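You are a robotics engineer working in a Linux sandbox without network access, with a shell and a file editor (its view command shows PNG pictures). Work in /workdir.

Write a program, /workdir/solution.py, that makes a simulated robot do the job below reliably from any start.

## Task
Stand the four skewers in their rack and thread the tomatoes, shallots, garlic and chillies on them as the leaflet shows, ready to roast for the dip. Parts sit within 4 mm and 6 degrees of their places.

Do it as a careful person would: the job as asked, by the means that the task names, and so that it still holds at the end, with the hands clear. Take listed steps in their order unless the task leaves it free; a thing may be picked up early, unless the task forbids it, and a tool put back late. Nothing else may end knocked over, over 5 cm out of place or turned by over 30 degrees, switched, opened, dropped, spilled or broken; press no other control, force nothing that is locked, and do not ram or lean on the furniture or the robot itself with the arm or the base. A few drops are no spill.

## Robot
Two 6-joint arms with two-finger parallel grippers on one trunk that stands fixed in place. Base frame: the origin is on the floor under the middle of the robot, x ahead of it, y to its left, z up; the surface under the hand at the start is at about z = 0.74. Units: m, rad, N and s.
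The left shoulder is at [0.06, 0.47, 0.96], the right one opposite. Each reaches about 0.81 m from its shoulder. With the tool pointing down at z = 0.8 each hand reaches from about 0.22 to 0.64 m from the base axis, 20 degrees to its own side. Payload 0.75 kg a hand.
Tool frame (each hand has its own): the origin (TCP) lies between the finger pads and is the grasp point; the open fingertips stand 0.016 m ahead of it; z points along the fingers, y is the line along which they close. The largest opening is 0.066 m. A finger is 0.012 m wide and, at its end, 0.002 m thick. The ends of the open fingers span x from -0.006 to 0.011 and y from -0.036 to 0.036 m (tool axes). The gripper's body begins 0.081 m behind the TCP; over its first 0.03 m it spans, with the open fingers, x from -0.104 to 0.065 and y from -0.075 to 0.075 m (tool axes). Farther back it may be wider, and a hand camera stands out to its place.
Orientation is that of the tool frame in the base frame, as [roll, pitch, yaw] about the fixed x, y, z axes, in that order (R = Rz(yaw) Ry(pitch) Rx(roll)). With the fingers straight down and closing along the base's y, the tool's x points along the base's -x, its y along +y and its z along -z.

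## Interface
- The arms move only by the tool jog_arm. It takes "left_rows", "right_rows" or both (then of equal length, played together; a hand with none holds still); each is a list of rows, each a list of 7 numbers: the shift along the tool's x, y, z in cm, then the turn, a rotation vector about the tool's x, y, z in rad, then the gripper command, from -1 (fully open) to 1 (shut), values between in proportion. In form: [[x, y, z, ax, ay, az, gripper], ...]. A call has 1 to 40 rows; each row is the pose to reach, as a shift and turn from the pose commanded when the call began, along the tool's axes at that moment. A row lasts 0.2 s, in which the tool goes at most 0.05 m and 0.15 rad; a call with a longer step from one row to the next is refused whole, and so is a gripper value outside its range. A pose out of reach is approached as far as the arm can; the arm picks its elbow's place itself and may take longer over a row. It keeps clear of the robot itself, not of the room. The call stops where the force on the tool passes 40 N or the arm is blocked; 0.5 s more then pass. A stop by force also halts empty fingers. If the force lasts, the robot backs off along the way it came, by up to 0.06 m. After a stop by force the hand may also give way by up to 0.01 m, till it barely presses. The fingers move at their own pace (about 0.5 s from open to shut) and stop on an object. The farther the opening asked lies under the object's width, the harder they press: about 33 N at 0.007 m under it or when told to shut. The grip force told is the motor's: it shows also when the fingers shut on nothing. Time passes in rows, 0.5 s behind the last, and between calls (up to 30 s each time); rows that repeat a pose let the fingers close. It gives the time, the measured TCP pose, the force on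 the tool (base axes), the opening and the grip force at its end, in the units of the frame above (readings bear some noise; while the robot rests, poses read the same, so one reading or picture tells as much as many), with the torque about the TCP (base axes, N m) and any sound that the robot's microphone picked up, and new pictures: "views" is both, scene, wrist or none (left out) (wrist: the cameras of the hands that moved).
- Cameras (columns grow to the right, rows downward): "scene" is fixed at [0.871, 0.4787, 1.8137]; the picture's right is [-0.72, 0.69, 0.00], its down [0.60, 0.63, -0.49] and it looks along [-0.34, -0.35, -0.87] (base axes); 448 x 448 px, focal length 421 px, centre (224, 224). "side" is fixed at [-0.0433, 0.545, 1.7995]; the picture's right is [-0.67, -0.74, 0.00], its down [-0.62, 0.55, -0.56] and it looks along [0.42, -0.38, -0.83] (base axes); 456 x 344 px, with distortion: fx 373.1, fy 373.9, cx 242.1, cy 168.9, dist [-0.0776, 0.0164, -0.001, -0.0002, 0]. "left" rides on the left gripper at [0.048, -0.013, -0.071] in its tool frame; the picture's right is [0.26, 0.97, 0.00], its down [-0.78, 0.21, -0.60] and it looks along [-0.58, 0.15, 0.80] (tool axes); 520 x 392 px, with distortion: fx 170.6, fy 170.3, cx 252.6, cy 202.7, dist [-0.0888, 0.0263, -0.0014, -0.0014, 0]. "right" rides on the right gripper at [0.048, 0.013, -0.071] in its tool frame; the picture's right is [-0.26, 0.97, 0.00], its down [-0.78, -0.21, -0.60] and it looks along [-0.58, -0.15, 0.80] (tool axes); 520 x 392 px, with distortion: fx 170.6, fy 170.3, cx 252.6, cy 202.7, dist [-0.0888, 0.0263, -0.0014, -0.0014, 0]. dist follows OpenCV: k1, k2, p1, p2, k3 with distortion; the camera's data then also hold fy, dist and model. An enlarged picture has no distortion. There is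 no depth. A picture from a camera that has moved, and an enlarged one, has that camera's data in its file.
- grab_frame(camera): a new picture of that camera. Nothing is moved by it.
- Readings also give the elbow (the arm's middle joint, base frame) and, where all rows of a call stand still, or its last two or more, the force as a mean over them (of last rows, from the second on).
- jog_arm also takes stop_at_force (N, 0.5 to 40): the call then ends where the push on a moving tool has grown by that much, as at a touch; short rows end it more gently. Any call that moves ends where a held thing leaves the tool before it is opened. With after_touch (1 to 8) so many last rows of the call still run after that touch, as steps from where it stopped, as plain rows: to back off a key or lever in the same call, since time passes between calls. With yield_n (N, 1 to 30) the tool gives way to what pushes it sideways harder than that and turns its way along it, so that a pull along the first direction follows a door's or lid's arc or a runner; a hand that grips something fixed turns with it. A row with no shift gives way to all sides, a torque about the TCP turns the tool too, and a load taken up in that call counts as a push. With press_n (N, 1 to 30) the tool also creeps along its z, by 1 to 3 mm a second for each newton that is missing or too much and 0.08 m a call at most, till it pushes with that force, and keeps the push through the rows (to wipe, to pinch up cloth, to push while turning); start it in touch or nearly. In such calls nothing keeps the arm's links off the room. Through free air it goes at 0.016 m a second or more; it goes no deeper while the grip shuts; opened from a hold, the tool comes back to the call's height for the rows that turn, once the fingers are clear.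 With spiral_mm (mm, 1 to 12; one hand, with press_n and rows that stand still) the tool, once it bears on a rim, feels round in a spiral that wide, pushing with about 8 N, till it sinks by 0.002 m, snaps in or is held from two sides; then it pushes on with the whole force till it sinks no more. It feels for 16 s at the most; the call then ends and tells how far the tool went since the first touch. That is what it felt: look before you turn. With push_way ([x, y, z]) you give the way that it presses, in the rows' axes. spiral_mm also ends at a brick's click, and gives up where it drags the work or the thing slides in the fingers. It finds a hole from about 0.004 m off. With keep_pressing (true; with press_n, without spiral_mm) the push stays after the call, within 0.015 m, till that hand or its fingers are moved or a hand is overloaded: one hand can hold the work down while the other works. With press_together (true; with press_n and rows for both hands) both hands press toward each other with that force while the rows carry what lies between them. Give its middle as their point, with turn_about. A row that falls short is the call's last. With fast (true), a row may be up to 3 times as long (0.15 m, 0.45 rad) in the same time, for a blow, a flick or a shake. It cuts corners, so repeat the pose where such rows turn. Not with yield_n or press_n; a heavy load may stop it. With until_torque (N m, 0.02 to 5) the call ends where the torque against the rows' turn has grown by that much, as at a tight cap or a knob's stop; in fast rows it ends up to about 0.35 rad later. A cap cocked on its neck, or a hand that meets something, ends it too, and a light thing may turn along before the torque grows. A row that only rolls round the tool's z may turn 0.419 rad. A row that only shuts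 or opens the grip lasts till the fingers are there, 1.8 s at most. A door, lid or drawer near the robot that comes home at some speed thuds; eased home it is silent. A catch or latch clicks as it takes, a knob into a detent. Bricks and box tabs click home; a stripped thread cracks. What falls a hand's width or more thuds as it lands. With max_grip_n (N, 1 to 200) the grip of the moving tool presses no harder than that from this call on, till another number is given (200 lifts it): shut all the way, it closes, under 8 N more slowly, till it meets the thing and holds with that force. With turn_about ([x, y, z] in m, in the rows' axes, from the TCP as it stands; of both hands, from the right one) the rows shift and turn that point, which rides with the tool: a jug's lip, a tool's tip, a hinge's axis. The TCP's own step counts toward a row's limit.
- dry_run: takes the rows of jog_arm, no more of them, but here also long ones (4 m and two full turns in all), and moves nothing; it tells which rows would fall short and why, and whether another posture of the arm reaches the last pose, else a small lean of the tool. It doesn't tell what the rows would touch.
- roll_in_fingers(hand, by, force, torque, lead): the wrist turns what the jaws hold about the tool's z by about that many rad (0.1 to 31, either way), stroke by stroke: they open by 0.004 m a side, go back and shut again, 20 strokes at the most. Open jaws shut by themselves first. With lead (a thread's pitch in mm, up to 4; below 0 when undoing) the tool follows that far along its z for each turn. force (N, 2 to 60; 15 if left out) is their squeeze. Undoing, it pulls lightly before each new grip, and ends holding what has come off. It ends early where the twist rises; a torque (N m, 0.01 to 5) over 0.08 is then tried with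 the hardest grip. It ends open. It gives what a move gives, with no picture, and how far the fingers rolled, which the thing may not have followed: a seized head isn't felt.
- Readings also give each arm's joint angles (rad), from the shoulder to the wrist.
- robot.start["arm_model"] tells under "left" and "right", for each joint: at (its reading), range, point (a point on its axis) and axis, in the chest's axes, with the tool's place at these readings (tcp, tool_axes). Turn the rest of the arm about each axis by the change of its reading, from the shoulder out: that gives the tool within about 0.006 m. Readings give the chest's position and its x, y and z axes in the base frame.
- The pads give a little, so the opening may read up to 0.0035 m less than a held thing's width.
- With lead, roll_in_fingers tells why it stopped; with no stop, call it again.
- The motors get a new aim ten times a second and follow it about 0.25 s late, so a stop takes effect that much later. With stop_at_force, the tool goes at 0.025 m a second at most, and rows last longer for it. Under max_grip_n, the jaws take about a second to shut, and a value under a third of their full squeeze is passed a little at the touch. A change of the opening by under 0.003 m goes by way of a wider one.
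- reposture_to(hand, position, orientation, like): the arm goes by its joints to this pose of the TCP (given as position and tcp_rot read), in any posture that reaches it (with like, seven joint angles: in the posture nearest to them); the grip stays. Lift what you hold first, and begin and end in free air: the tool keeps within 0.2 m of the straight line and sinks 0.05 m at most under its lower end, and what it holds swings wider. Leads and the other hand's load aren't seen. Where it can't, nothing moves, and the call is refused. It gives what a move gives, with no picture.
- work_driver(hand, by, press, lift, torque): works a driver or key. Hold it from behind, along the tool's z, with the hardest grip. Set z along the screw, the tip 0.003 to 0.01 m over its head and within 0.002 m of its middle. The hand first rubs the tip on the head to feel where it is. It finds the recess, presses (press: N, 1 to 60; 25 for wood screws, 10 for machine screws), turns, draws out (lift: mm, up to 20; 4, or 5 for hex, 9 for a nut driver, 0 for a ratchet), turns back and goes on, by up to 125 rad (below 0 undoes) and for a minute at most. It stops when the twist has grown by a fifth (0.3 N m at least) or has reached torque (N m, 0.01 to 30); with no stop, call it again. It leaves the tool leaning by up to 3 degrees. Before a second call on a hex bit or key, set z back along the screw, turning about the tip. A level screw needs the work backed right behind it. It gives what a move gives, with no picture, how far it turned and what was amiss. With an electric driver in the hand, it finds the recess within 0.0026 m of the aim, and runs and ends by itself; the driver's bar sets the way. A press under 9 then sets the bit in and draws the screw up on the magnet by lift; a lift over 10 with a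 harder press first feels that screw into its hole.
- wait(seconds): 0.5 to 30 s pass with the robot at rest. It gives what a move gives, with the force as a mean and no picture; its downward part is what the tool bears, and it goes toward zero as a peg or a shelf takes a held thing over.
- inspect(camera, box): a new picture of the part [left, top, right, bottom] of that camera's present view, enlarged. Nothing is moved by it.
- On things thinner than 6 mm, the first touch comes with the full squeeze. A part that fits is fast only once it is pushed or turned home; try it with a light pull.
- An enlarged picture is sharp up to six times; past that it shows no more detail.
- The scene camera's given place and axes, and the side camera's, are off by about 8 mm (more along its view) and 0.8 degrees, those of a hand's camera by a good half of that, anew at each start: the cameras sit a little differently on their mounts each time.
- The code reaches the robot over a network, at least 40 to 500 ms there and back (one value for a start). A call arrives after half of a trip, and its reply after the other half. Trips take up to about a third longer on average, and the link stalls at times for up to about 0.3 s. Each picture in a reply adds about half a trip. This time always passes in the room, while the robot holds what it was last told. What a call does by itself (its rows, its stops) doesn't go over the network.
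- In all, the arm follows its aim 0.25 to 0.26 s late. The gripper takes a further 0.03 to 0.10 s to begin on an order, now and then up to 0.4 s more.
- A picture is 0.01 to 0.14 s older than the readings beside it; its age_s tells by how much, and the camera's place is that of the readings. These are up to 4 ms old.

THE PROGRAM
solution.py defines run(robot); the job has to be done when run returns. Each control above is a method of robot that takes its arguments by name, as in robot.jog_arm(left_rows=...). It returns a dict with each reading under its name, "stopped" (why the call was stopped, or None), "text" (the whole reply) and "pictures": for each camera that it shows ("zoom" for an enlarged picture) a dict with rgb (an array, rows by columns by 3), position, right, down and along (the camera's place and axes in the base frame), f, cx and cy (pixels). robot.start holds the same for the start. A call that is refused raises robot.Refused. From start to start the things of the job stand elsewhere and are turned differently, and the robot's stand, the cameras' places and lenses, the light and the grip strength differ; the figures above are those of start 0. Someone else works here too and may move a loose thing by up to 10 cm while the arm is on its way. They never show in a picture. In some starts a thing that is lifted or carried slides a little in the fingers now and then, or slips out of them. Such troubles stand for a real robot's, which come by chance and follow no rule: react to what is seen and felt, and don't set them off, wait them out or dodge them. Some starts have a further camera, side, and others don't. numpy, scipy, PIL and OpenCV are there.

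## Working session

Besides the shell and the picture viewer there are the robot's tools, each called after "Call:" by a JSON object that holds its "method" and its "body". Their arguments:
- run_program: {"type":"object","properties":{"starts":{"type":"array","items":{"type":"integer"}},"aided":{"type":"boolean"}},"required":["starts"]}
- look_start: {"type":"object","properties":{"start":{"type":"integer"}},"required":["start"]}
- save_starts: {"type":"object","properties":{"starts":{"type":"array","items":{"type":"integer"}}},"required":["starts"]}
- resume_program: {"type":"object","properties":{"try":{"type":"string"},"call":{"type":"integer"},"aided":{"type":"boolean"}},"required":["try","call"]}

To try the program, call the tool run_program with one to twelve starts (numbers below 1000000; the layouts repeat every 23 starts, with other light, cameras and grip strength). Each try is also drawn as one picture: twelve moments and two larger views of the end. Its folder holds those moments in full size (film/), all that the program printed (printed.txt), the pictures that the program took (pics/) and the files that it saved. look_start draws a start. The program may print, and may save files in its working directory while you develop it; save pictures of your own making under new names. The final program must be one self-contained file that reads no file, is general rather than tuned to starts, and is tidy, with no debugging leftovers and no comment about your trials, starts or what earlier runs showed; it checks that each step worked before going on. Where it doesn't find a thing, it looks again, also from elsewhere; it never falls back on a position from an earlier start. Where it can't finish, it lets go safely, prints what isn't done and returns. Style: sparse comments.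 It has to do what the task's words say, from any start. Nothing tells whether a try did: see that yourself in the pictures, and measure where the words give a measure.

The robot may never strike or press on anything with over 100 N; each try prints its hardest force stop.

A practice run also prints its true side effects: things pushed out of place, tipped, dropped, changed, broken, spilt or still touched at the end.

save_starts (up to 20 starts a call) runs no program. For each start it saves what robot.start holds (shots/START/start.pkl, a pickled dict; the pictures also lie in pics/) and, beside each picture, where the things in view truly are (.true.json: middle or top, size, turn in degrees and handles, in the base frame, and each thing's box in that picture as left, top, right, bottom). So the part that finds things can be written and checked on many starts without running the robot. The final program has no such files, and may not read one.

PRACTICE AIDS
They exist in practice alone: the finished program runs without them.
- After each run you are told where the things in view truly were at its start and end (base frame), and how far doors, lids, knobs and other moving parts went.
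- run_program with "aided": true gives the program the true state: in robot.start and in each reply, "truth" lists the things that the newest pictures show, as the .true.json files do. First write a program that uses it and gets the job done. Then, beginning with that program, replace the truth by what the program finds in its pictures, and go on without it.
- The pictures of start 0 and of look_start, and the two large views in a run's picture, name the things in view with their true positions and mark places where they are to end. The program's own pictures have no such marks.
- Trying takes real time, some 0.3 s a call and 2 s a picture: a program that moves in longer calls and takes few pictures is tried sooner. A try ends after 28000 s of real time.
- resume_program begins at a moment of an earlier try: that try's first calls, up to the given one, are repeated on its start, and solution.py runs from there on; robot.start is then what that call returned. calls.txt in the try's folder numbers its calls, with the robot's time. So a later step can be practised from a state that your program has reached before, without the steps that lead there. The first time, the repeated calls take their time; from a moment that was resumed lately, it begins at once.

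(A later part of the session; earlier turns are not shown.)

```bash
cd /workdir && cat dev/rec.py; cat dev/lg.sh; ls runs 2>/dev/null | tail -5; ls
```

```text
# ---- dev only ----
import pickle as _pk, traceback as _tb
LOG = []
TEXT = []
def _fmt(x):
    if isinstance(x, (float, np.floating)): return '%.3g' % x if abs(x) < 1 else '%.1f' % x
    if isinstance(x, np.ndarray): return '[' + ' '.join(_fmt(float(v)) if np.abs(x).max() < 1 else '%.1f' % v for v in x.ravel()) + ']'
    return str(x)
def note(*a):
    TEXT.append('%d ' % (len(_REC[0].calls) - 1) + ' '.join(_fmt(x) for x in a))
def trace(tag, result, before):
    note('    ~' + tag, '%.2f/%d' % (result.score, result.count), '(%s) x%.3f' % (' '.join('%.1f' % v for v in result.scores[:2]), result.size), np.round((result.point - before[0]) * 1000, 1) + 0.0, np.round(np.degrees(logm(result.axes @ before[1].T)), 1) + 0.0)
    LOG.append((tag, len(_REC[0].calls) - 1, tuple(result), tuple(before)))
def audit(thing):
    truth = next((c[2]['truth'] for c in _REC[0].calls[::-1] if isinstance(c[2], dict) and c[2].get('truth')), [])
    c = thing.point + (0.081 * thing.pose.axes[:, 2] if thing.kind is SKEWER else 0)
    ts = [t for t in truth if thing.kind.name in t['name'] and 'rack' not in t['name'] and norm(np.array(t['centre']) - c) < 0.03]
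    if ts:
        t = min(ts, key=lambda t: norm(np.array(t['centre']) - c))
        TEXT[-1] += ' | vs true %s yaw %.0f tilt %.0f/%d' % (np.round((c - t['centre']) * 1000).astype(int), np.degrees(wrap(yaw_of(thing.pose.axes) - rad(t['yaw']), thing.kind.period or 1e-9)), np.degrees(np.arccos(min(thing.pose.axes[2, 2], 1))), t['tilt'])
def _strip(r):
    if not isinstance(r, dict): return r
    o = dict(r)
    if o.get('pictures'): o['pictures'] = {k: {a: b for a, b in v.items() if a != 'rgb'} for k, v in o['pictures'].items()}
    return o
def _by():
    import sys
    f = sys._getframe(2); n = []
    while f and len(n) < 7: n.append(f.f_code.co_name); f = f.f_back
    return n
class _Rec:
    def __init__(s, robot):
        s._r = robot; s.start = robot.start; s.Refused = robot.Refused; s.calls = [('start', {}, _strip(robot.start))]
    def __getattr__(s, name):
        f = getattr(s._r, name)
        def g(**kw):
            try: r = f(**kw)
            except s.Refused as e:
                s.calls.append((name, kw, 'refused: %s' % e)); raise
            s.calls.append((name, dict(kw, _by=_by()), _strip(r))); return r
        return g
def _plain(x):
    if isinstance(x, (tuple, list)): return [_plain(v) for v in x]
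    return x
_run = run
_REC = [None]
def run(robot):
    rec = _REC[0] = _Rec(robot)
    try: _run(rec)
    except Exception:
        TEXT.append(_tb.format_exc()); print(_tb.format_exc()[-300:])
    finally:
        if not getattr(robot, 'replay', None) is True:
            _pk.dump((rec.calls, _plain(LOG)), open('rec.pkl', 'wb')); open('log.txt', 'w').write('\n'.join(TEXT) + '\n')
#!/bin/sh
# lg.sh RUN FROM TO
awk -v a=$2 -v b=$3 '$1>=a && $1<=b' runs/$1/log.txt | sed 's/  */ /g; s/0\.0\b/0/g' | cut -c1-${4:-150}
023_start29
023_start31
023_start33
023_start35
023_start36
dev
parts
pics
runs
shots
solution.py
start0
tmp
tools
```

Call:
{"method": "run_program", "body": {"starts": [40,41,42,46,47,48,49,50,51,52,53,54]}}

```text
start 40: the program ran to its end; ended at 1260 s after 757 calls; force stops 0; side effects: none; picture: runs/024_start40/film.png
truly, at the start (base frame, m): skewer rack middle [0.442, 0.01, 0.756], turned 3.0 degrees; skewer middle [0.516, -0.146, 0.826], turned -93.0 degrees; skewer middle [0.513, -0.206, 0.826], turned -93.0 degrees; skewer middle [0.509, -0.266, 0.826], turned -93.0 degrees; skewer middle [0.506, -0.326, 0.826], turned -93.0 degrees; small tomato middle [0.767, 0.506, 0.756], turned -130.0 degrees; small tomato middle [0.362, 0.599, 0.756], turned -132.0 degrees; small tomato middle [0.584, 0.345, 0.761], turned 33.0 degrees; small tomato middle [0.581, 0.256, 0.756], turned -101.0 degrees; shallot middle [0.408, 0.41, 0.758], turned -12.0 degrees; shallot middle [0.691, 0.518, 0.753], turned 20.0 degrees; shallot middle [0.469, 0.259, 0.753], turned 173.0 degrees; shallot middle [0.507, 0.18, 0.753], turned -25.0 degrees; garlic clove middle [0.542, 0.128, 0.748], turned 14.0 degrees; garlic clove middle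 [0.657, 0.317, 0.748], turned -87.0 degrees; garlic clove middle [0.396, 0.513, 0.753], turned 88.0 degrees
truly, at the end (base frame, m): skewer rack middle [0.391, 0.024, 0.756], turned 20.0 degrees; skewer middle [0.424, 0.036, 0.829], turned 15.0 degrees; skewer middle [0.359, 0.012, 0.829], turned 9.0 degrees; skewer middle [0.49, 0.06, 0.829], turned -62.0 degrees; skewer middle [0.293, -0.012, 0.829], turned -91.0 degrees; small tomato middle [0.489, 0.06, 0.815], turned 120.0 degrees; small tomato middle [0.425, 0.037, 0.815], turned -21.0 degrees; small tomato middle [0.359, 0.013, 0.815], turned 103.0 degrees; small tomato middle [0.293, -0.011, 0.815], turned 150.0 degrees; shallot middle [0.358, 0.012, 0.845], turned 92.0 degrees; shallot middle [0.491, 0.061, 0.845], turned -91.0 degrees; shallot middle [0.425, 0.036, 0.845], turned -88.0 degrees; shallot middle [0.293, -0.011, 0.845], turned -89.0 degrees; garlic clove middle [0.359, 0.012, 0.867], turned -90.0 degrees; garlic clove middle [0.491, 0.06, 0.867], turned -90.0 degrees; garlic clove middle [0.293, -0.011, 0.867], turned -91.0 degrees
All four skewers are threaded.
troubles 0

start 41: the program ran to its end; ended at 1596 s after 903 calls; force stops 0; side effects: none; picture: runs/024_start41/film.png
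truly, at the start (base frame, m): skewer rack middle [0.504, 0.149, 0.756], turned 92.0 degrees; skewer middle [0.519, -0.06, 0.826], turned -89.0 degrees; skewer middle [0.52, -0.12, 0.826], turned -89.0 degrees; skewer middle [0.52, -0.18, 0.826], turned -89.0 degrees; skewer middle [0.521, -0.24, 0.826], turned -89.0 degrees; small tomato middle [0.428, 0.426, 0.761], turned 45.0 degrees; small tomato middle [0.364, 0.307, 0.756], turned -158.0 degrees; small tomato middle [0.445, 0.678, 0.756], turned -64.0 degrees; small tomato middle [0.6, 0.494, 0.761], turned 13.0 degrees; shallot middle [0.494, 0.46, 0.758], turned -105.0 degrees; shallot middle [0.291, 0.673, 0.753], turned -120.0 degrees; shallot middle [0.371, 0.224, 0.753], turned -103.0 degrees; shallot middle [0.43, 0.524, 0.758], turned 25.0 degrees; garlic clove middle [0.287, 0.252, 0.748], turned 175.0 degrees; garlic clove middle [0.629, 0.299, 0.748], turned -146.0 degrees; garlic clove middle [0.652, 0.379, 0.748], turned -52.0 degrees
truly, at the end (base frame, m): skewer rack middle [0.378, 0.128, 0.756], turned 122.0 degrees; skewer middle [0.323, 0.217, 0.829], turned -59.0 degrees; skewer middle [0.433, 0.038, 0.829], turned -36.0 degrees; skewer middle [0.397, 0.098, 0.829], turned -79.0 degrees; skewer middle [0.36, 0.157, 0.829], turned -55.0 degrees; small tomato middle [0.359, 0.157, 0.815], turned -145.0 degrees; small tomato middle [0.433, 0.038, 0.815], turned -168.0 degrees; small tomato middle [0.396, 0.099, 0.815], turned 106.0 degrees; small tomato middle [0.322, 0.217, 0.815], turned -107.0 degrees; shallot middle [0.322, 0.217, 0.845], turned -170.0 degrees; shallot middle [0.432, 0.038, 0.845], turned 10.0 degrees; shallot middle [0.396, 0.099, 0.845], turned -167.0 degrees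; shallot middle [0.36, 0.158, 0.845], turned 12.0 degrees; garlic clove middle [0.396, 0.099, 0.867], turned 11.0 degrees; garlic clove middle [0.359, 0.158, 0.867], turned 12.0 degrees; garlic clove middle [0.433, 0.038, 0.867], turned 10.0 degrees
All four skewers are threaded.
troubles 1

start 42: the program ran to its end; ended at 1306 s after 785 calls; force stops 0; side effects: none; picture: runs/024_start42/film.png
truly, at the start (base frame, m): skewer rack middle [0.468, -0.017, 0.756], turned -96.0 degrees; skewer middle [0.533, -0.257, 0.826], turned -88.0 degrees; skewer middle [0.535, -0.317, 0.826], turned -88.0 degrees; skewer middle [0.537, -0.377, 0.826], turned -88.0 degrees; skewer middle [0.539, -0.437, 0.826], turned -88.0 degrees; small tomato middle [0.511, 0.47, 0.756], turned 148.0 degrees; small tomato middle [0.329, 0.381, 0.761], turned 94.0 degrees; small tomato middle [0.486, 0.301, 0.761], turned -132.0 degrees; small tomato middle [0.595, 0.211, 0.762], turned -132.0 degrees; shallot middle [0.465, 0.537, 0.753], turned 65.0 degrees; shallot middle [0.324, 0.143, 0.753], turned -155.0 degrees; shallot middle [0.4, 0.544, 0.753], turned -38.0 degrees; shallot middle [0.615, 0.093, 0.753], turned 38.0 degrees; garlic clove middle [0.573, 0.305, 0.753], turned -140.0 degrees; garlic clove middle [0.318, 0.045, 0.748], turned -80.0 degrees; garlic clove middle [0.726, 0.225, 0.748], turned -84.0 degrees
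truly, at the end (base frame, m): skewer rack middle [0.433, 0.021, 0.756], turned -100.0 degrees; skewer middle [0.415, -0.082, 0.829], turned -85.0 degrees; skewer middle [0.427, -0.013, 0.829], turned -78.0 degrees; skewer middle [0.439, 0.056, 0.829], turned -58.0 degrees; skewer middle [0.452, 0.125, 0.829], turned -80.0 degrees; small tomato middle [0.44, 0.056, 0.815], turned 87.0 degrees; small tomato middle [0.452, 0.125, 0.815], turned -66.0 degrees; small tomato middle [0.415, -0.082, 0.815], turned -142.0 degrees; small tomato middle [0.427, -0.014, 0.815], turned -72.0 degrees; shallot middle [0.427, -0.013, 0.845], turned 149.0 degrees; shallot middle [0.415, -0.082, 0.845], turned -30.0 degrees; shallot middle [0.44, 0.057, 0.845], turned 150.0 degrees; shallot middle [0.451, 0.124, 0.845], turned -31.0 degrees; garlic clove middle [0.439, 0.056, 0.867], turned -31.0 degrees; garlic clove middle [0.452, 0.125, 0.867], turned -31.0 degrees; garlic clove middle [0.428, -0.014, 0.867], turned -29.0 degrees
All four skewers are threaded.
troubles 0

start 46: the program ran to its end; ended at 1430 s after 817 calls; force stops 0; side effects: none; picture: runs/024_start46/film.png
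truly, at the start (base frame, m): skewer rack middle [0.518, 0.068, 0.756], turned 1.0 degrees; skewer middle [0.528, -0.174, 0.826], turned -93.0 degrees; skewer middle [0.526, -0.234, 0.826], turned -93.0 degrees; skewer middle [0.523, -0.294, 0.826], turned -93.0 degrees; skewer middle [0.52, -0.354, 0.826], turned -93.0 degrees; small tomato middle [0.356, 0.547, 0.756], turned 93.0 degrees; small tomato middle [0.615, 0.573, 0.756], turned -161.0 degrees; small tomato middle [0.583, 0.329, 0.761], turned 130.0 degrees; small tomato middle [0.472, 0.278, 0.761], turned -63.0 degrees; shallot middle [0.32, 0.465, 0.758], turned -168.0 degrees; shallot middle [0.337, 0.128, 0.753], turned 10.0 degrees; shallot middle [0.461, 0.433, 0.758], turned 179.0 degrees; shallot middle [0.308, 0.185, 0.753], turned -10.0 degrees; garlic clove middle [0.317, -0.044, 0.748], turned -136.0 degrees; garlic clove middle [0.669, 0.266, 0.748], turned -86.0 degrees; garlic clove middle [0.676, 0.403, 0.748], turned -43.0 degrees
truly, at the end (base frame, m): skewer rack middle [0.407, 0.061, 0.756], turned 8.0 degrees; skewer middle [0.442, 0.066, 0.829], turned -16.0 degrees; skewer middle [0.511, 0.076, 0.829], turned -45.0 degrees; skewer middle [0.373, 0.056, 0.829], turned -12.0 degrees; skewer middle [0.303, 0.046, 0.829], turned -91.0 degrees; small tomato middle [0.304, 0.046, 0.815], turned 10.0 degrees; small tomato middle [0.442, 0.065, 0.815], turned -100.0 degrees; small tomato middle [0.372, 0.056, 0.815], turned 90.0 degrees; small tomato middle [0.512, 0.076, 0.815], turned 127.0 degrees; shallot middle [0.442, 0.065, 0.845], turned 80.0 degrees; shallot middle [0.51, 0.076, 0.845], turned 78.0 degrees; shallot middle [0.373, 0.056, 0.845], turned -100.0 degrees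; shallot middle [0.304, 0.046, 0.845], turned -102.0 degrees; garlic clove middle [0.304, 0.047, 0.867], turned -103.0 degrees; garlic clove middle [0.511, 0.075, 0.867], turned -103.0 degrees; garlic clove middle [0.442, 0.066, 0.867], turned -102.0 degrees
All four skewers are threaded.
troubles 0

start 47: the program ran to its end; ended at 1148 s after 767 calls; force stops 0; side effects: none; picture: runs/024_start47/film.png
truly, at the start (base frame, m): skewer rack middle [0.502, 0.091, 0.756], turned -97.0 degrees; skewer middle [0.516, -0.118, 0.826], turned -90.0 degrees; skewer middle [0.517, -0.178, 0.826], turned -90.0 degrees; skewer middle [0.517, -0.238, 0.826], turned -90.0 degrees; skewer middle [0.518, -0.298, 0.826], turned -90.0 degrees; small tomato middle [0.515, 0.444, 0.761], turned -94.0 degrees; small tomato middle [0.53, 0.643, 0.756], turned 142.0 degrees; small tomato middle [0.655, 0.134, 0.756], turned 173.0 degrees; small tomato middle [0.696, 0.424, 0.756], turned 124.0 degrees; shallot middle [0.553, 0.275, 0.753], turned 21.0 degrees; shallot middle [0.333, 0.619, 0.753], turned -176.0 degrees; shallot middle [0.553, 0.58, 0.753], turned -33.0 degrees; shallot middle [0.346, 0.441, 0.758], turned -75.0 degrees; garlic clove middle [0.271, 0.44, 0.748], turned 35.0 degrees; garlic clove middle [0.396, 0.495, 0.753], turned 120.0 degrees; garlic clove middle [0.294, 0.12, 0.748], turned -23.0 degrees
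truly, at the end (base frame, m): skewer rack middle [0.381, 0.054, 0.756], turned -138.0 degrees; skewer middle [0.355, 0.03, 0.829], turned -58.0 degrees; skewer middle [0.303, -0.017, 0.829], turned -87.0 degrees; skewer middle [0.406, 0.077, 0.829], turned -50.0 degrees; skewer middle [0.459, 0.125, 0.829], turned -89.0 degrees; small tomato middle [0.407, 0.076, 0.815], turned -5.0 degrees; small tomato middle [0.356, 0.029, 0.815], turned 33.0 degrees; small tomato middle [0.303, -0.018, 0.815], turned 174.0 degrees; small tomato middle [0.459, 0.125, 0.815], turned 53.0 degrees; shallot middle [0.303, -0.018, 0.845], turned 114.0 degrees; shallot middle [0.406, 0.077, 0.845], turned 114.0 degrees; shallot middle [0.459, 0.124, 0.845], turned 113.0 degrees; shallot middle [0.355, 0.029, 0.845], turned -66.0 degrees; garlic clove middle [0.355, 0.03, 0.867], turned -68.0 degrees; garlic clove middle [0.303, -0.018, 0.867], turned -68.0 degrees; garlic clove middle [0.459, 0.124, 0.867], turned -69.0 degrees
All four skewers are threaded.
troubles 0

start 48: the program ran to its end; ended at 1196 s after 738 calls; force stops 0; side effects: none; picture: runs/024_start48/film.png
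truly, at the start (base frame, m): skewer rack middle [0.416, 0.027, 0.756], turned 166.0 degrees; skewer middle [0.533, -0.217, 0.826], turned -83.0 degrees; skewer middle [0.54, -0.276, 0.826], turned -83.0 degrees; skewer middle [0.548, -0.336, 0.826], turned -83.0 degrees; skewer middle [0.556, -0.395, 0.826], turned -83.0 degrees; small tomato middle [0.323, 0.49, 0.756], turned 49.0 degrees; small tomato middle [0.472, 0.532, 0.756], turned -79.0 degrees; small tomato middle [0.65, 0.159, 0.756], turned -69.0 degrees; small tomato middle [0.332, 0.375, 0.761], turned 148.0 degrees; shallot middle [0.395, 0.206, 0.758], turned -8.0 degrees; shallot middle [0.432, 0.256, 0.758], turned 81.0 degrees; shallot middle [0.661, 0.487, 0.753], turned 152.0 degrees; shallot middle [0.482, 0.302, 0.758], turned -144.0 degrees; garlic clove middle [0.266, 0.318, 0.748], turned -17.0 degrees; garlic clove middle [0.268, 0.4, 0.748], turned -72.0 degrees; garlic clove middle [0.489, 0.379, 0.753], turned 132.0 degrees
truly, at the end (base frame, m): skewer rack middle [0.417, 0.08, 0.756], turned -175.0 degrees; skewer middle [0.452, 0.084, 0.829], turned 4.0 degrees; skewer middle [0.522, 0.089, 0.829], turned -6.0 degrees; skewer middle [0.382, 0.077, 0.829], turned -19.0 degrees; skewer middle [0.312, 0.072, 0.829], turned -75.0 degrees; small tomato middle [0.452, 0.084, 0.815], turned 29.0 degrees; small tomato middle [0.312, 0.072, 0.815], turned -19.0 degrees; small tomato middle [0.521, 0.088, 0.815], turned -169.0 degrees; small tomato middle [0.382, 0.076, 0.815], turned -162.0 degrees; shallot middle [0.312, 0.072, 0.845], turned -107.0 degrees; shallot middle [0.381, 0.077, 0.845], turned -105.0 degrees; shallot middle [0.453, 0.083, 0.845], turned 76.0 degrees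; shallot middle [0.521, 0.089, 0.845], turned -105.0 degrees; garlic clove middle [0.312, 0.072, 0.867], turned -106.0 degrees; garlic clove middle [0.382, 0.076, 0.867], turned -106.0 degrees; garlic clove middle [0.522, 0.09, 0.867], turned -106.0 degrees
All four skewers are threaded.
troubles 0

start 49: the program ran to its end; ended at 1230 s after 852 calls; force stops 0; side effects: none; picture: runs/024_start49/film.png
truly, at the start (base frame, m): skewer rack middle [0.507, 0.031, 0.756], turned -90.0 degrees; skewer middle [0.519, -0.221, 0.826], turned -93.0 degrees; skewer middle [0.516, -0.281, 0.826], turned -93.0 degrees; skewer middle [0.513, -0.341, 0.826], turned -93.0 degrees; skewer middle [0.51, -0.401, 0.826], turned -93.0 degrees; small tomato middle [0.587, 0.385, 0.761], turned -38.0 degrees; small tomato middle [0.335, 0.344, 0.761], turned 33.0 degrees; small tomato middle [0.55, 0.262, 0.762], turned 116.0 degrees; small tomato middle [0.52, 0.52, 0.758], turned 45.0 degrees; shallot middle [0.429, 0.182, 0.753], turned -94.0 degrees; shallot middle [0.364, 0.184, 0.753], turned 5.0 degrees; shallot middle [0.721, 0.298, 0.753], turned 121.0 degrees; shallot middle [0.613, 0.068, 0.753], turned 122.0 degrees; garlic clove middle [0.332, 0.417, 0.753], turned 147.0 degrees; garlic clove middle [0.659, 0.455, 0.748], turned 177.0 degrees; garlic clove middle [0.416, 0.562, 0.748], turned 82.0 degrees
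truly, at the end (base frame, m): skewer rack middle [0.397, 0.05, 0.756], turned -131.0 degrees; skewer middle [0.374, 0.024, 0.829], turned -4.0 degrees; skewer middle [0.328, -0.029, 0.829], turned -104.0 degrees; skewer middle [0.421, 0.077, 0.829], turned -80.0 degrees; skewer middle [0.467, 0.129, 0.829], turned -59.0 degrees; small tomato middle [0.42, 0.077, 0.815], turned 143.0 degrees; small tomato middle [0.373, 0.024, 0.815], turned 33.0 degrees; small tomato middle [0.467, 0.129, 0.815], turned -85.0 degrees; small tomato middle [0.329, -0.028, 0.815], turned 3.0 degrees; shallot middle [0.466, 0.129, 0.845], turned 117.0 degrees; shallot middle [0.422, 0.076, 0.845], turned -60.0 degrees; shallot middle [0.328, -0.029, 0.845], turned 119.0 degrees; shallot middle [0.374, 0.023, 0.845], turned 118.0 degrees; garlic clove middle [0.421, 0.076, 0.867], turned -61.0 degrees; garlic clove middle [0.466, 0.129, 0.867], turned -62.0 degrees; garlic clove middle [0.373, 0.025, 0.867], turned -62.0 degrees
All four skewers are threaded.
troubles 0

start 50: the program ran to its end; ended at 1294 s after 795 calls; force stops 0; side effects: none; picture: runs/024_start50/film.png
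truly, at the start (base frame, m): skewer rack middle [0.474, 0.02, 0.756], turned -168.0 degrees; skewer middle [0.527, -0.18, 0.826], turned -90.0 degrees; skewer middle [0.527, -0.24, 0.826], turned -90.0 degrees; skewer middle [0.527, -0.3, 0.826], turned -90.0 degrees; skewer middle [0.527, -0.36, 0.826], turned -90.0 degrees; small tomato middle [0.402, 0.571, 0.756], turned 19.0 degrees; small tomato middle [0.545, 0.552, 0.756], turned 158.0 degrees; small tomato middle [0.43, 0.161, 0.756], turned 144.0 degrees; small tomato middle [0.727, 0.276, 0.756], turned 124.0 degrees; shallot middle [0.414, 0.422, 0.758], turned 48.0 degrees; shallot middle [0.477, 0.564, 0.753], turned -126.0 degrees; shallot middle [0.342, 0.146, 0.753], turned 155.0 degrees; shallot middle [0.619, 0.55, 0.753], turned -9.0 degrees; garlic clove middle [0.657, 0.131, 0.748], turned 101.0 degrees; garlic clove middle [0.359, 0.446, 0.753], turned -61.0 degrees; garlic clove middle [0.369, 0.287, 0.753], turned 73.0 degrees
truly, at the end (base frame, m): skewer rack middle [0.412, 0.064, 0.756], turned -156.0 degrees; skewer middle [0.444, 0.078, 0.829], turned 16.0 degrees; skewer middle [0.38, 0.049, 0.829], turned 13.0 degrees; skewer middle [0.316, 0.021, 0.829], turned -84.0 degrees; skewer middle [0.508, 0.107, 0.829], turned -48.0 degrees; small tomato middle [0.444, 0.078, 0.815], turned -92.0 degrees; small tomato middle [0.315, 0.021, 0.815], turned 143.0 degrees; small tomato middle [0.38, 0.05, 0.815], turned -65.0 degrees; small tomato middle [0.508, 0.107, 0.815], turned 34.0 degrees; shallot middle [0.316, 0.021, 0.845], turned -86.0 degrees; shallot middle [0.508, 0.107, 0.845], turned -81.0 degrees; shallot middle [0.445, 0.078, 0.845], turned -85.0 degrees; shallot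 middle [0.38, 0.049, 0.845], turned 95.0 degrees; garlic clove middle [0.508, 0.106, 0.867], turned -87.0 degrees; garlic clove middle [0.445, 0.078, 0.867], turned -87.0 degrees; garlic clove middle [0.316, 0.021, 0.867], turned -87.0 degrees
All four skewers are threaded.
troubles 0

start 51: the program ran to its end; ended at 1216 s after 777 calls; force stops 0; side effects: none; picture: runs/024_start51/film.png
truly, at the start (base frame, m): skewer rack middle [0.561, 0.021, 0.756], turned 9.0 degrees; skewer middle [0.572, -0.119, 0.826], turned -87.0 degrees; skewer middle [0.576, -0.179, 0.826], turned -87.0 degrees; skewer middle [0.579, -0.239, 0.826], turned -87.0 degrees; skewer middle [0.582, -0.298, 0.826], turned -87.0 degrees; small tomato middle [0.361, 0.248, 0.756], turned -7.0 degrees; small tomato middle [0.583, 0.581, 0.756], turned 70.0 degrees; small tomato middle [0.756, 0.346, 0.756], turned -88.0 degrees; small tomato middle [0.369, 0.575, 0.756], turned -114.0 degrees; shallot middle [0.524, 0.183, 0.753], turned -162.0 degrees; shallot middle [0.364, 0.179, 0.753], turned 171.0 degrees; shallot middle [0.667, 0.153, 0.753], turned -114.0 degrees; shallot middle [0.659, 0.331, 0.758], turned -3.0 degrees; garlic clove middle [0.468, 0.335, 0.753], turned 78.0 degrees; garlic clove middle [0.424, 0.179, 0.748], turned -140.0 degrees; garlic clove middle [0.444, 0.414, 0.753], turned 78.0 degrees
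truly, at the end (base frame, m): skewer rack middle [0.461, 0.043, 0.756], turned 26.0 degrees; skewer middle [0.492, 0.058, 0.829], turned -3.0 degrees; skewer middle [0.429, 0.028, 0.829], turned 26.0 degrees; skewer middle [0.366, -0.002, 0.829], turned -81.0 degrees; skewer middle [0.556, 0.089, 0.829], turned -36.0 degrees; small tomato middle [0.429, 0.027, 0.815], turned -76.0 degrees; small tomato middle [0.366, -0.003, 0.815], turned -39.0 degrees; small tomato middle [0.493, 0.057, 0.815], turned -125.0 degrees; small tomato middle [0.556, 0.088, 0.815], turned 76.0 degrees; shallot middle [0.428, 0.028, 0.845], turned -83.0 degrees; shallot middle [0.492, 0.058, 0.845], turned -81.0 degrees; shallot middle [0.366, -0.001, 0.845], turned -84.0 degrees; shallot middle [0.555, 0.088, 0.845], turned -83.0 degrees; garlic clove middle [0.556, 0.088, 0.867], turned -85.0 degrees; garlic clove middle [0.43, 0.027, 0.867], turned -85.0 degrees; garlic clove middle [0.366, -0.001, 0.867], turned -85.0 degrees
All four skewers are threaded.
troubles 1

start 52: the program ran to its end; ended at 1421 s after 832 calls; force stops 0; side effects: none; picture: runs/024_start52/film.png
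truly, at the start (base frame, m): skewer rack middle [0.542, 0.049, 0.756], turned -92.0 degrees; skewer middle [0.587, -0.195, 0.826], turned -91.0 degrees; skewer middle [0.586, -0.255, 0.826], turned -91.0 degrees; skewer middle [0.584, -0.315, 0.826], turned -91.0 degrees; skewer middle [0.583, -0.375, 0.826], turned -91.0 degrees; small tomato middle [0.544, 0.459, 0.761], turned 153.0 degrees; small tomato middle [0.602, 0.591, 0.756], turned 1.0 degrees; small tomato middle [0.627, 0.454, 0.761], turned -132.0 degrees; small tomato middle [0.687, 0.21, 0.756], turned -34.0 degrees; shallot middle [0.551, 0.371, 0.758], turned -88.0 degrees; shallot middle [0.655, 0.115, 0.753], turned 27.0 degrees; shallot middle [0.386, 0.1, 0.753], turned 69.0 degrees; shallot middle [0.531, 0.302, 0.758], turned 96.0 degrees; garlic clove middle [0.345, -0.02, 0.748], turned -114.0 degrees; garlic clove middle [0.447, 0.084, 0.748], turned -158.0 degrees; garlic clove middle [0.333, 0.125, 0.748], turned -132.0 degrees
truly, at the end (base frame, m): skewer rack middle [0.466, 0.02, 0.756], turned -124.0 degrees; skewer middle [0.525, 0.108, 0.829], turned -42.0 degrees; skewer middle [0.486, 0.05, 0.829], turned 18.0 degrees; skewer middle [0.447, -0.008, 0.829], turned -11.0 degrees; skewer middle [0.408, -0.067, 0.829], turned -106.0 degrees; small tomato middle [0.487, 0.05, 0.815], turned 64.0 degrees; small tomato middle [0.526, 0.107, 0.815], turned -58.0 degrees; small tomato middle [0.408, -0.066, 0.815], turned 178.0 degrees; small tomato middle [0.447, -0.009, 0.815], turned -14.0 degrees; shallot middle [0.487, 0.05, 0.845], turned -54.0 degrees; shallot middle [0.447, -0.009, 0.845], turned 124.0 degrees; shallot middle [0.409, -0.067, 0.845], turned 129.0 degrees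; shallot middle [0.525, 0.108, 0.845], turned 126.0 degrees; garlic clove middle [0.448, -0.008, 0.867], turned -55.0 degrees; garlic clove middle [0.409, -0.067, 0.867], turned -54.0 degrees; garlic clove middle [0.486, 0.049, 0.867], turned -55.0 degrees
All four skewers are threaded.
troubles 0

start 53: the program ran to its end; ended at 1755 s after 930 calls; force stops 0; side effects: none; picture: runs/024_start53/film.png
truly, at the start (base frame, m): skewer rack middle [0.475, 0.12, 0.756], turned -173.0 degrees; skewer middle [0.582, -0.11, 0.826], turned -90.0 degrees; skewer middle [0.582, -0.17, 0.826], turned -90.0 degrees; skewer middle [0.582, -0.23, 0.826], turned -90.0 degrees; skewer middle [0.582, -0.29, 0.826], turned -90.0 degrees; small tomato middle [0.486, 0.599, 0.756], turned -3.0 degrees; small tomato middle [0.36, 0.496, 0.761], turned 26.0 degrees; small tomato middle [0.316, 0.425, 0.756], turned 165.0 degrees; small tomato middle [0.696, 0.3, 0.757], turned -129.0 degrees; shallot middle [0.633, 0.354, 0.758], turned 4.0 degrees; shallot middle [0.647, 0.422, 0.758], turned 88.0 degrees; shallot middle [0.544, 0.253, 0.753], turned -132.0 degrees; shallot middle [0.61, 0.256, 0.753], turned -92.0 degrees; garlic clove middle [0.442, 0.272, 0.748], turned 2.0 degrees; garlic clove middle [0.756, 0.616, 0.748], turned 75.0 degrees; garlic clove middle [0.575, 0.386, 0.753], turned -62.0 degrees
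truly, at the end (base frame, m): skewer rack middle [0.459, 0.046, 0.756], turned -154.0 degrees; skewer middle [0.553, 0.093, 0.829], turned -44.0 degrees; skewer middle [0.49, 0.062, 0.829], turned -1.0 degrees; skewer middle [0.428, 0.03, 0.829], turned 0.0 degrees; skewer middle [0.365, -0.001, 0.829], turned -78.0 degrees; small tomato middle [0.489, 0.062, 0.815], turned 127.0 degrees; small tomato middle [0.366, -0.002, 0.815], turned -3.0 degrees; small tomato middle [0.427, 0.031, 0.815], turned -25.0 degrees; small tomato middle [0.553, 0.092, 0.815], turned 160.0 degrees; shallot middle [0.553, 0.092, 0.845], turned -81.0 degrees; shallot middle [0.364, -0.001, 0.845], turned 97.0 degrees; shallot middle [0.427, 0.031, 0.845], turned -83.0 degrees; shallot middle [0.489, 0.061, 0.845], turned -85.0 degrees; garlic clove middle [0.428, 0.03, 0.867], turned -85.0 degrees; garlic clove middle [0.553, 0.092, 0.867], turned -85.0 degrees; garlic clove middle [0.489, 0.062, 0.867], turned -84.0 degrees
All four skewers are threaded.
troubles 2

start 54: the program ran to its end; ended at 1520 s after 845 calls; force stops 0; side effects: none; picture: runs/024_start54/film.png
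truly, at the start (base frame, m): skewer rack middle [0.477, 0.15, 0.756], turned -90.0 degrees; skewer middle [0.527, -0.08, 0.826], turned -90.0 degrees; skewer middle [0.527, -0.14, 0.826], turned -90.0 degrees; skewer middle [0.527, -0.2, 0.826], turned -90.0 degrees; skewer middle [0.527, -0.26, 0.826], turned -90.0 degrees; small tomato middle [0.368, 0.642, 0.756], turned -39.0 degrees; small tomato middle [0.597, 0.309, 0.756], turned 149.0 degrees; small tomato middle [0.357, 0.485, 0.761], turned 161.0 degrees; small tomato middle [0.597, 0.462, 0.761], turned -18.0 degrees; shallot middle [0.578, 0.691, 0.753], turned -174.0 degrees; shallot middle [0.419, 0.47, 0.758], turned -102.0 degrees; shallot middle [0.509, 0.662, 0.753], turned -159.0 degrees; shallot middle [0.31, 0.212, 0.753], turned 104.0 degrees; garlic clove middle [0.388, 0.31, 0.748], turned 171.0 degrees; garlic clove middle [0.292, 0.038, 0.748], turned 42.0 degrees; garlic clove middle [0.592, 0.082, 0.748], turned 76.0 degrees
truly, at the end (base frame, m): skewer rack middle [0.393, 0.126, 0.756], turned -61.0 degrees; skewer middle [0.343, 0.218, 0.829], turned -69.0 degrees; skewer middle [0.377, 0.157, 0.829], turned 21.0 degrees; skewer middle [0.41, 0.095, 0.829], turned 41.0 degrees; skewer middle [0.443, 0.033, 0.829], turned -50.0 degrees; small tomato middle [0.41, 0.095, 0.815], turned 151.0 degrees; small tomato middle [0.344, 0.219, 0.815], turned -51.0 degrees; small tomato middle [0.442, 0.033, 0.815], turned 141.0 degrees; small tomato middle [0.376, 0.157, 0.815], turned 53.0 degrees; shallot middle [0.444, 0.033, 0.845], turned -171.0 degrees; shallot middle [0.344, 0.219, 0.845], turned -172.0 degrees; shallot middle [0.411, 0.095, 0.845], turned -171.0 degrees; shallot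 middle [0.377, 0.157, 0.845], turned 8.0 degrees; garlic clove middle [0.444, 0.032, 0.867], turned 7.0 degrees; garlic clove middle [0.411, 0.095, 0.867], turned 8.0 degrees; garlic clove middle [0.376, 0.157, 0.867], turned 7.0 degrees
All four skewers are threaded.
troubles 0
```

```bash
cd /workdir && cp -r parts tmp/parts_024 && grep -H -B2 TROUBLE runs/024_*/log.txt | cut -c1-200; grep -h "review" runs/024_*/log.txt | grep True | cut -c1-150; ls runs/024_start40 runs/024_start40/film
```

```text
runs/024_start41/log.txt-752     ~skewer 0.95/128 (1.0) x1.000 [-1.2 -0.1 -1.1] [-0.3 0 0]
runs/024_start41/log.txt-754     ~load chilli 0.90/65 (1.0 1.0) x1.016 [1.0 -0.2 0.1] [0.3 -4.3 2.0]
runs/024_start41/log.txt:754 TROUBLE the chilli cannot be brought upright
--
runs/024_start51/log.txt-267 tomato [0.363 0.247 0.756] 2 left 12.0 direct 0 1.5 411.4
runs/024_start51/log.txt-270     ~spot tomato 0.00/80 (0.0 0.0) x1.000 [-0.1 0 0.9] [0 0 0]
runs/024_start51/log.txt:270 TROUBLE a tomato is not where it was
--
runs/024_start53/log.txt-571     ~spot garlic 1.00/80 (1.0 1.0) x0.998 [-1.4 -0.1 0.6] [0.2 0.2 -1.2]
runs/024_start53/log.txt-573     ~spot garlic 0.95/80 (1.0 1.0) x1.000 [0.6 1.4 0.6] [-0.1 0.1 0]
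runs/024_start53/log.txt:581 TROUBLE stopped in row 6 (left hand): the held thing left the tool; the commanded pose is now the measured one
--
runs/024_start53/log.txt-876   shut -0.386 15.2 17.7 [-1.4 0.9 -2.4]
runs/024_start53/log.txt-877     ~grasp chilli 0.58/38 (0.5 1.0) x0.989 [-0.5 0.6 -0.8] [0.1 0.8 2.6]
runs/024_start53/log.txt:877 TROUBLE the chilli moved as it was gripped
515   review shallot [0.0 1.5 0.4] -5.8 True
349   review shallot [-1.2 4.7 0.2] -4.5 True
788   review chilli [7.8 0.6 3.6] 0.543 True
766   review chilli [6.5 3.2 3.0] -0.111 True
660   review garlic [1.3 -0.3 0.3] 3.7 True
runs/024_start40:
calls.txt
film
film.png
log.txt
pics
printed.txt
rec.pkl
solution.py

runs/024_start40/film:
00_0s.png
01_39s.png
02_79s.png
03_150s.png
04_218s.png
05_306s.png
06_382s.png
07_544s.png
08_750s.png
09_928s.png
10_1089s.png
11_1260s.png
```

```bash
cd /workdir && dev/lg.sh 024_start53 565 625 170; sed -n '578,584p' runs/024_start53/calls.txt | cut -c1-200; grep -l "review chilli.*True" runs/024_*/log.txt
```

```text
568 ~rack 0.88/85 (1.0 1.0) x1.000 [4.2 4.0 -0.4] [0.1 -0.2 0.2]
568 ~on garlic 1.00/80 (1.0 1.0) x1.012 [-4.6 -3.4 0.4] [0 -0.4 -0.8]
568 review garlic [-4.6 -3.4 0.4] -0.751 False
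568 garlic [0.73 0.489 0.748] 0 left 35.1 nudge 0 15.7 1025.5
571 ~spot garlic 1.00/80 (1.0 1.0) x0.998 [-1.4 -0.1 0.6] [0.2 0.2 -1.2]
573 ~spot garlic 0.95/80 (1.0 1.0) x1.000 [0.6 1.4 0.6] [-0.1 0.1 0]
581 TROUBLE stopped in row 6 (left hand): the held thing left the tool; the commanded pose is now the measured one
583 garlic [0.729 0.491 0.749] 3 left 27.9 nudge 1 10.7 1068.5
585 ~spot garlic 1.00/80 (1.0 1.0) x1.003 [7.1 5.1 -0.3] [0 -0.1 -45.1]
585 garlic [0.736 0.496 0.749] 0 left 28.0 indirect 1 2.7 1075.4
587 ~spot garlic 0.99/80 (1.0 1.0) x1.001 [0.2 0.1 -0.1] [0 0 0.1]
589 ~spot garlic 0.97/80 (1.0 1.0) x0.997 [0.3 2.0 0.4] [0 0 0.6]
593 slipped in [-0.125 0.459 0.966] [-5.4 9.8 -6.5]
596 shut -0.662 19.0 21.9 [1.2 -0.2 2.4]
597 ~grasp garlic 0.92/62 (1.0 0.8) x0.998 [0.6 0.9 0.2] [-2.6 3.3 -0.7]
600 ~load garlic 0.98/62 (1.0 1.0) x1.001 [0.3 0 -1.0] [0.2 -1.6 -0.3]
604 garlic [0.365 0.1 0.75] 3 left 11.9 direct 0 0.74 1116.0
606 ~spot garlic 0.95/80 (1.0 0.8) x0.986 [-1.3 0.3 -1.8] [0 0.7 0.8]
608 ~spot garlic 0.89/80 (0.9 0.9) x0.987 [-0.3 -0.4 -0.5] [0 0 -0.3]
612 shut -1.5 19.2 21.9 [0 2.1 -1.6]
613 ~grasp garlic 0.99/59 (1.0 1.0) x0.983 [-0.4 -0.1 -0.1] [-0.7 0.2 0.2]
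616 ~rack 0.86/125 (1.0 1.0) x1.000 [-4.4 -2.7 0.7] [0.1 -0.2 -0.1]
620 ~skewer 0.93/128 (0.9) x1.000 [0.5 0.3 -0.8] [0.3 -0.7 0]
622 ~load garlic 0.98/57 (1.0 1.0) x0.983 [0.1 -0.1 -0.2] [0.2 0.2 0.4]
624 ~load garlic 0.96/57 (1.0 0.9) x0.983 [0 0 0] [0 0 0.1]
624 aimed [0.506 0.382 0.277]
578 1060.5 s jog_arm
579 1061.8 s jog_arm
580 1064.2 s jog_arm
581 1065.3 s reposture_to
582 1066.8 s jog_arm
583 1068.5 s jog_arm
584 1075.4 s jog_arm
runs/024_start46/log.txt
runs/024_start50/log.txt
```

```bash
cd /workdir && grep -n "review chilli" runs/024_start46/log.txt runs/024_start50/log.txt | cut -c1-120; dev/lg.sh 024_start46 775 817 170
```

```text
runs/024_start46/log.txt:303:650   review chilli [-0.905 0.175 0.988] 0.13 False
runs/024_start46/log.txt:320:685   review chilli [-0.0 0.5 1.2] 0.368 False
runs/024_start46/log.txt:338:719   review chilli [-0.9 -1.7 0.2] 0.0231 False
runs/024_start46/log.txt:366:782   review chilli [4.0 0.1 1.0] -1.5 False
runs/024_start46/log.txt:369:785   review chilli [4.1 -0.0 1.0] -1.5 False
runs/024_start46/log.txt:372:788   review chilli [7.8 0.6 3.6] 0.543 True
runs/024_start46/log.txt:382:808   review chilli [2.6 -0.4 1.0] 0.961 False
runs/024_start46/log.txt:385:811   review chilli [2.7 0.5 1.0] 0.266 False
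runs/024_start46/log.txt:388:814   review chilli [0.315 -0.905 0.898] -0.759 False
runs/024_start50/log.txt:305:653   review chilli [4.8 1.3 0.8] 0.326 False
runs/024_start50/log.txt:322:687   review chilli [0.0504 0.985 0.926] -0.0109 False
runs/024_start50/log.txt:339:721   review chilli [-0.9 -1.3 0.7] -0.555 False
runs/024_start50/log.txt:358:755   review chilli [0.432 -0.707 0.911] -0.00605 False
runs/024_start50/log.txt:361:760   review chilli [5.0 1.3 0.6] 0.0554 False
runs/024_start50/log.txt:364:763   review chilli [4.9 0.5 0.8] 0.0165 False
runs/024_start50/log.txt:367:766   review chilli [6.5 3.2 3.0] -0.111 True
runs/024_start50/log.txt:377:789   review chilli [1.9 -0.4 1.0] 0.0102 False
runs/024_start50/log.txt:380:792   review chilli [1.6 -0.5 1.1] -0.673 False
777 ~pierced skewer 0.95/64 (1.0) x1.000 [-0.7 0.1 1.5] [0.5 0 0]
777 down 0 [0.3 -0.3 1.6] [-0.188 -0.044 -0.0903]
782 ~rack 0.96/84 (1.0 1.0) x1.000 [-2.2 0.3 0.6] [0 -0.1 0.1]
782 ~on chilli 0.92/88 (0.9 1.0) x1.022 [4.0 0.1 1.0] [-0.3 0.3 -1.5]
782 review chilli [4.0 0.1 1.0] -1.5 False
785 ~rack 0.99/82 (1.0 1.0) x1.000 [-0.3 0.3 0.1] [0 -0.1 -0.1]
785 ~on chilli 0.90/89 (0.9 1.0) x1.022 [4.1 0 1.0] [-0.2 0.4 0]
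785 review chilli [4.1 -0 1.0] -1.5 False
788 ~rack 0.91/74 (0.9 0.6) x1.000 [-3.3 0 -0.1] [0 -0.1 0.1]
788 ~on chilli 0.93/90 (1.0 1.0) x1.006 [7.8 0.6 3.6] [-0.4 -0.7 0.2]
788 review chilli [7.8 0.6 3.6] 0.543 True
788 chilli [0.443 0.0655 0.885] 1 left 0.813 direct 0 0.444 1386.3
790 ~rack 0.89/179 (0.9 0.6) x1.000 [5.7 -0.1 -0.3] [-0.1 0.4 -0.2]
792 ~spot chilli 0.92/88 (1.0 1.0) x1.005 [-5.1 1.0 0.1] [0 0.1 0.2]
796 shut -1.3 15.2 17.7 [-0.3 0.3 -1.9]
797 ~grasp chilli 0.88/67 (1.0 0.9) x0.997 [0.3 -0.1 0] [-0.3 1.5 -0.2]
803 ~pierced skewer 0.90/64 (0.9) x1.000 [0.4 0.2 0.9] [0.7 0.1 0]
803 down 0 [0.9 0 2.3] [-0.131 -0.218 0.0686]
808 ~rack 0.92/71 (1.0 0.4) x1.000 [-1.8 0.3 0.1] [0 0 0.1]
808 ~on chilli 0.90/89 (1.0 1.0) x1.024 [2.6 -0.4 1.0] [-0.4 0 0.8]
808 review chilli [2.6 -0.4 1.0] 0.961 False
811 ~rack 0.88/77 (0.9 1.0) x1.000 [0.6 0.1 0.6] [0 -0.1 0.1]
811 ~on chilli 0.91/84 (0.9 1.0) x1.021 [2.7 0.5 1.0] [-0.1 0.2 0.1]
811 review chilli [2.7 0.5 1.0] 0.266 False
814 ~rack 0.97/72 (1.0 1.0) x1.000 [2.2 0.3 0] [0 -0.1 0]
814 ~on chilli 0.90/84 (1.0 1.0) x1.021 [0.3 -0.9 0.9] [-0.3 0.2 -0.8]
814 review chilli [0.315 -0.905 0.898] -0.759 False
```

View /workdir/runs/024_start46/film.png

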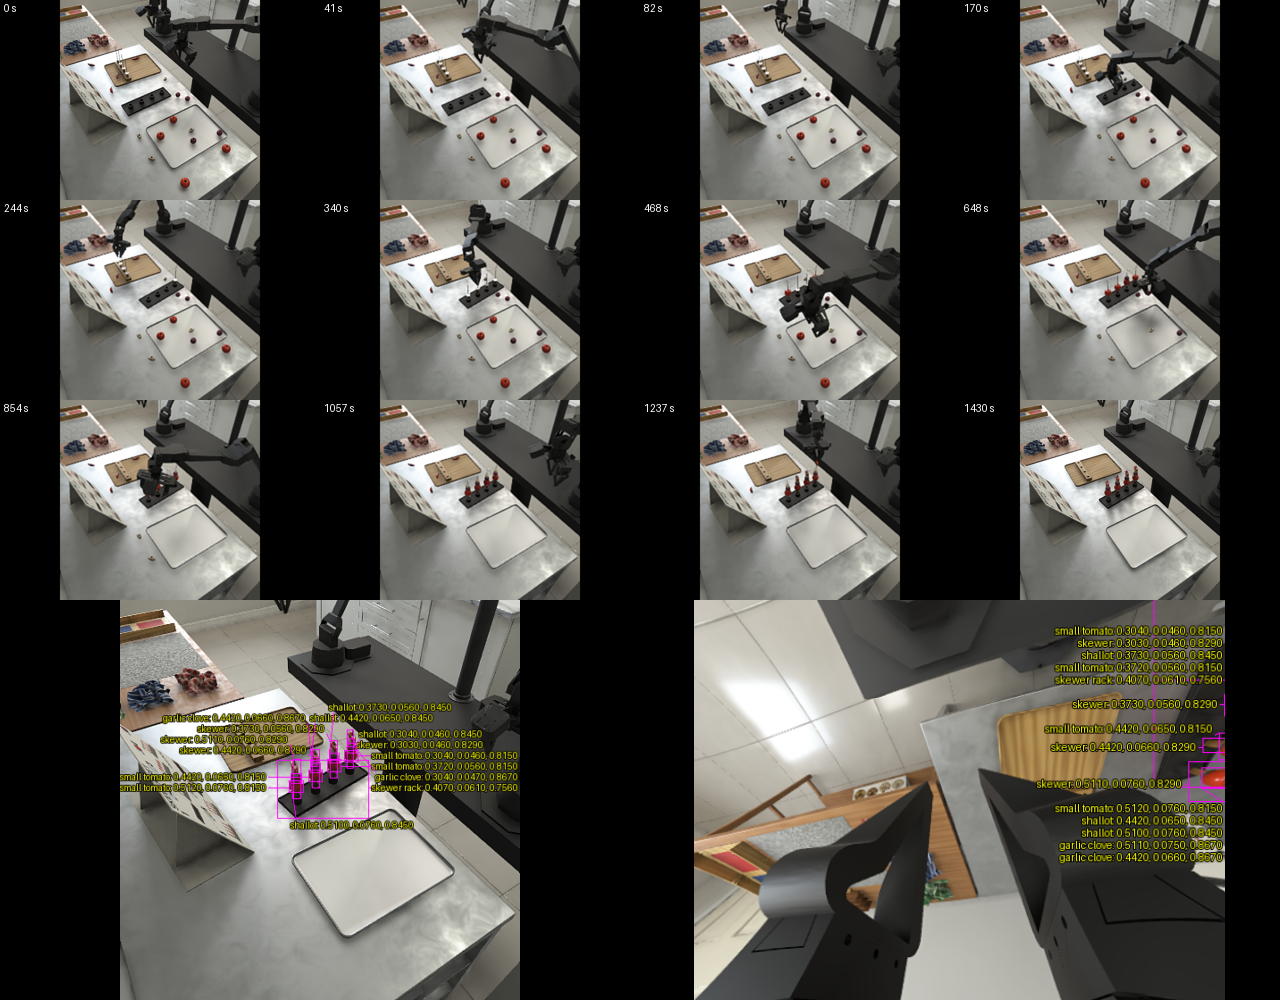

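```bash
cd /workdir; ls start0 start0/pics shots | head -60
```

```text
shots:
0
1
10
11
12
13
14
15
16
17
18
19
2
3
4
5
6
7
8
9

start0:
pics

start0/pics:
000_left.json
000_left.png
000_right.json
000_right.png
000_scene.json
000_scene.png
000_side.json
000_side.png
```

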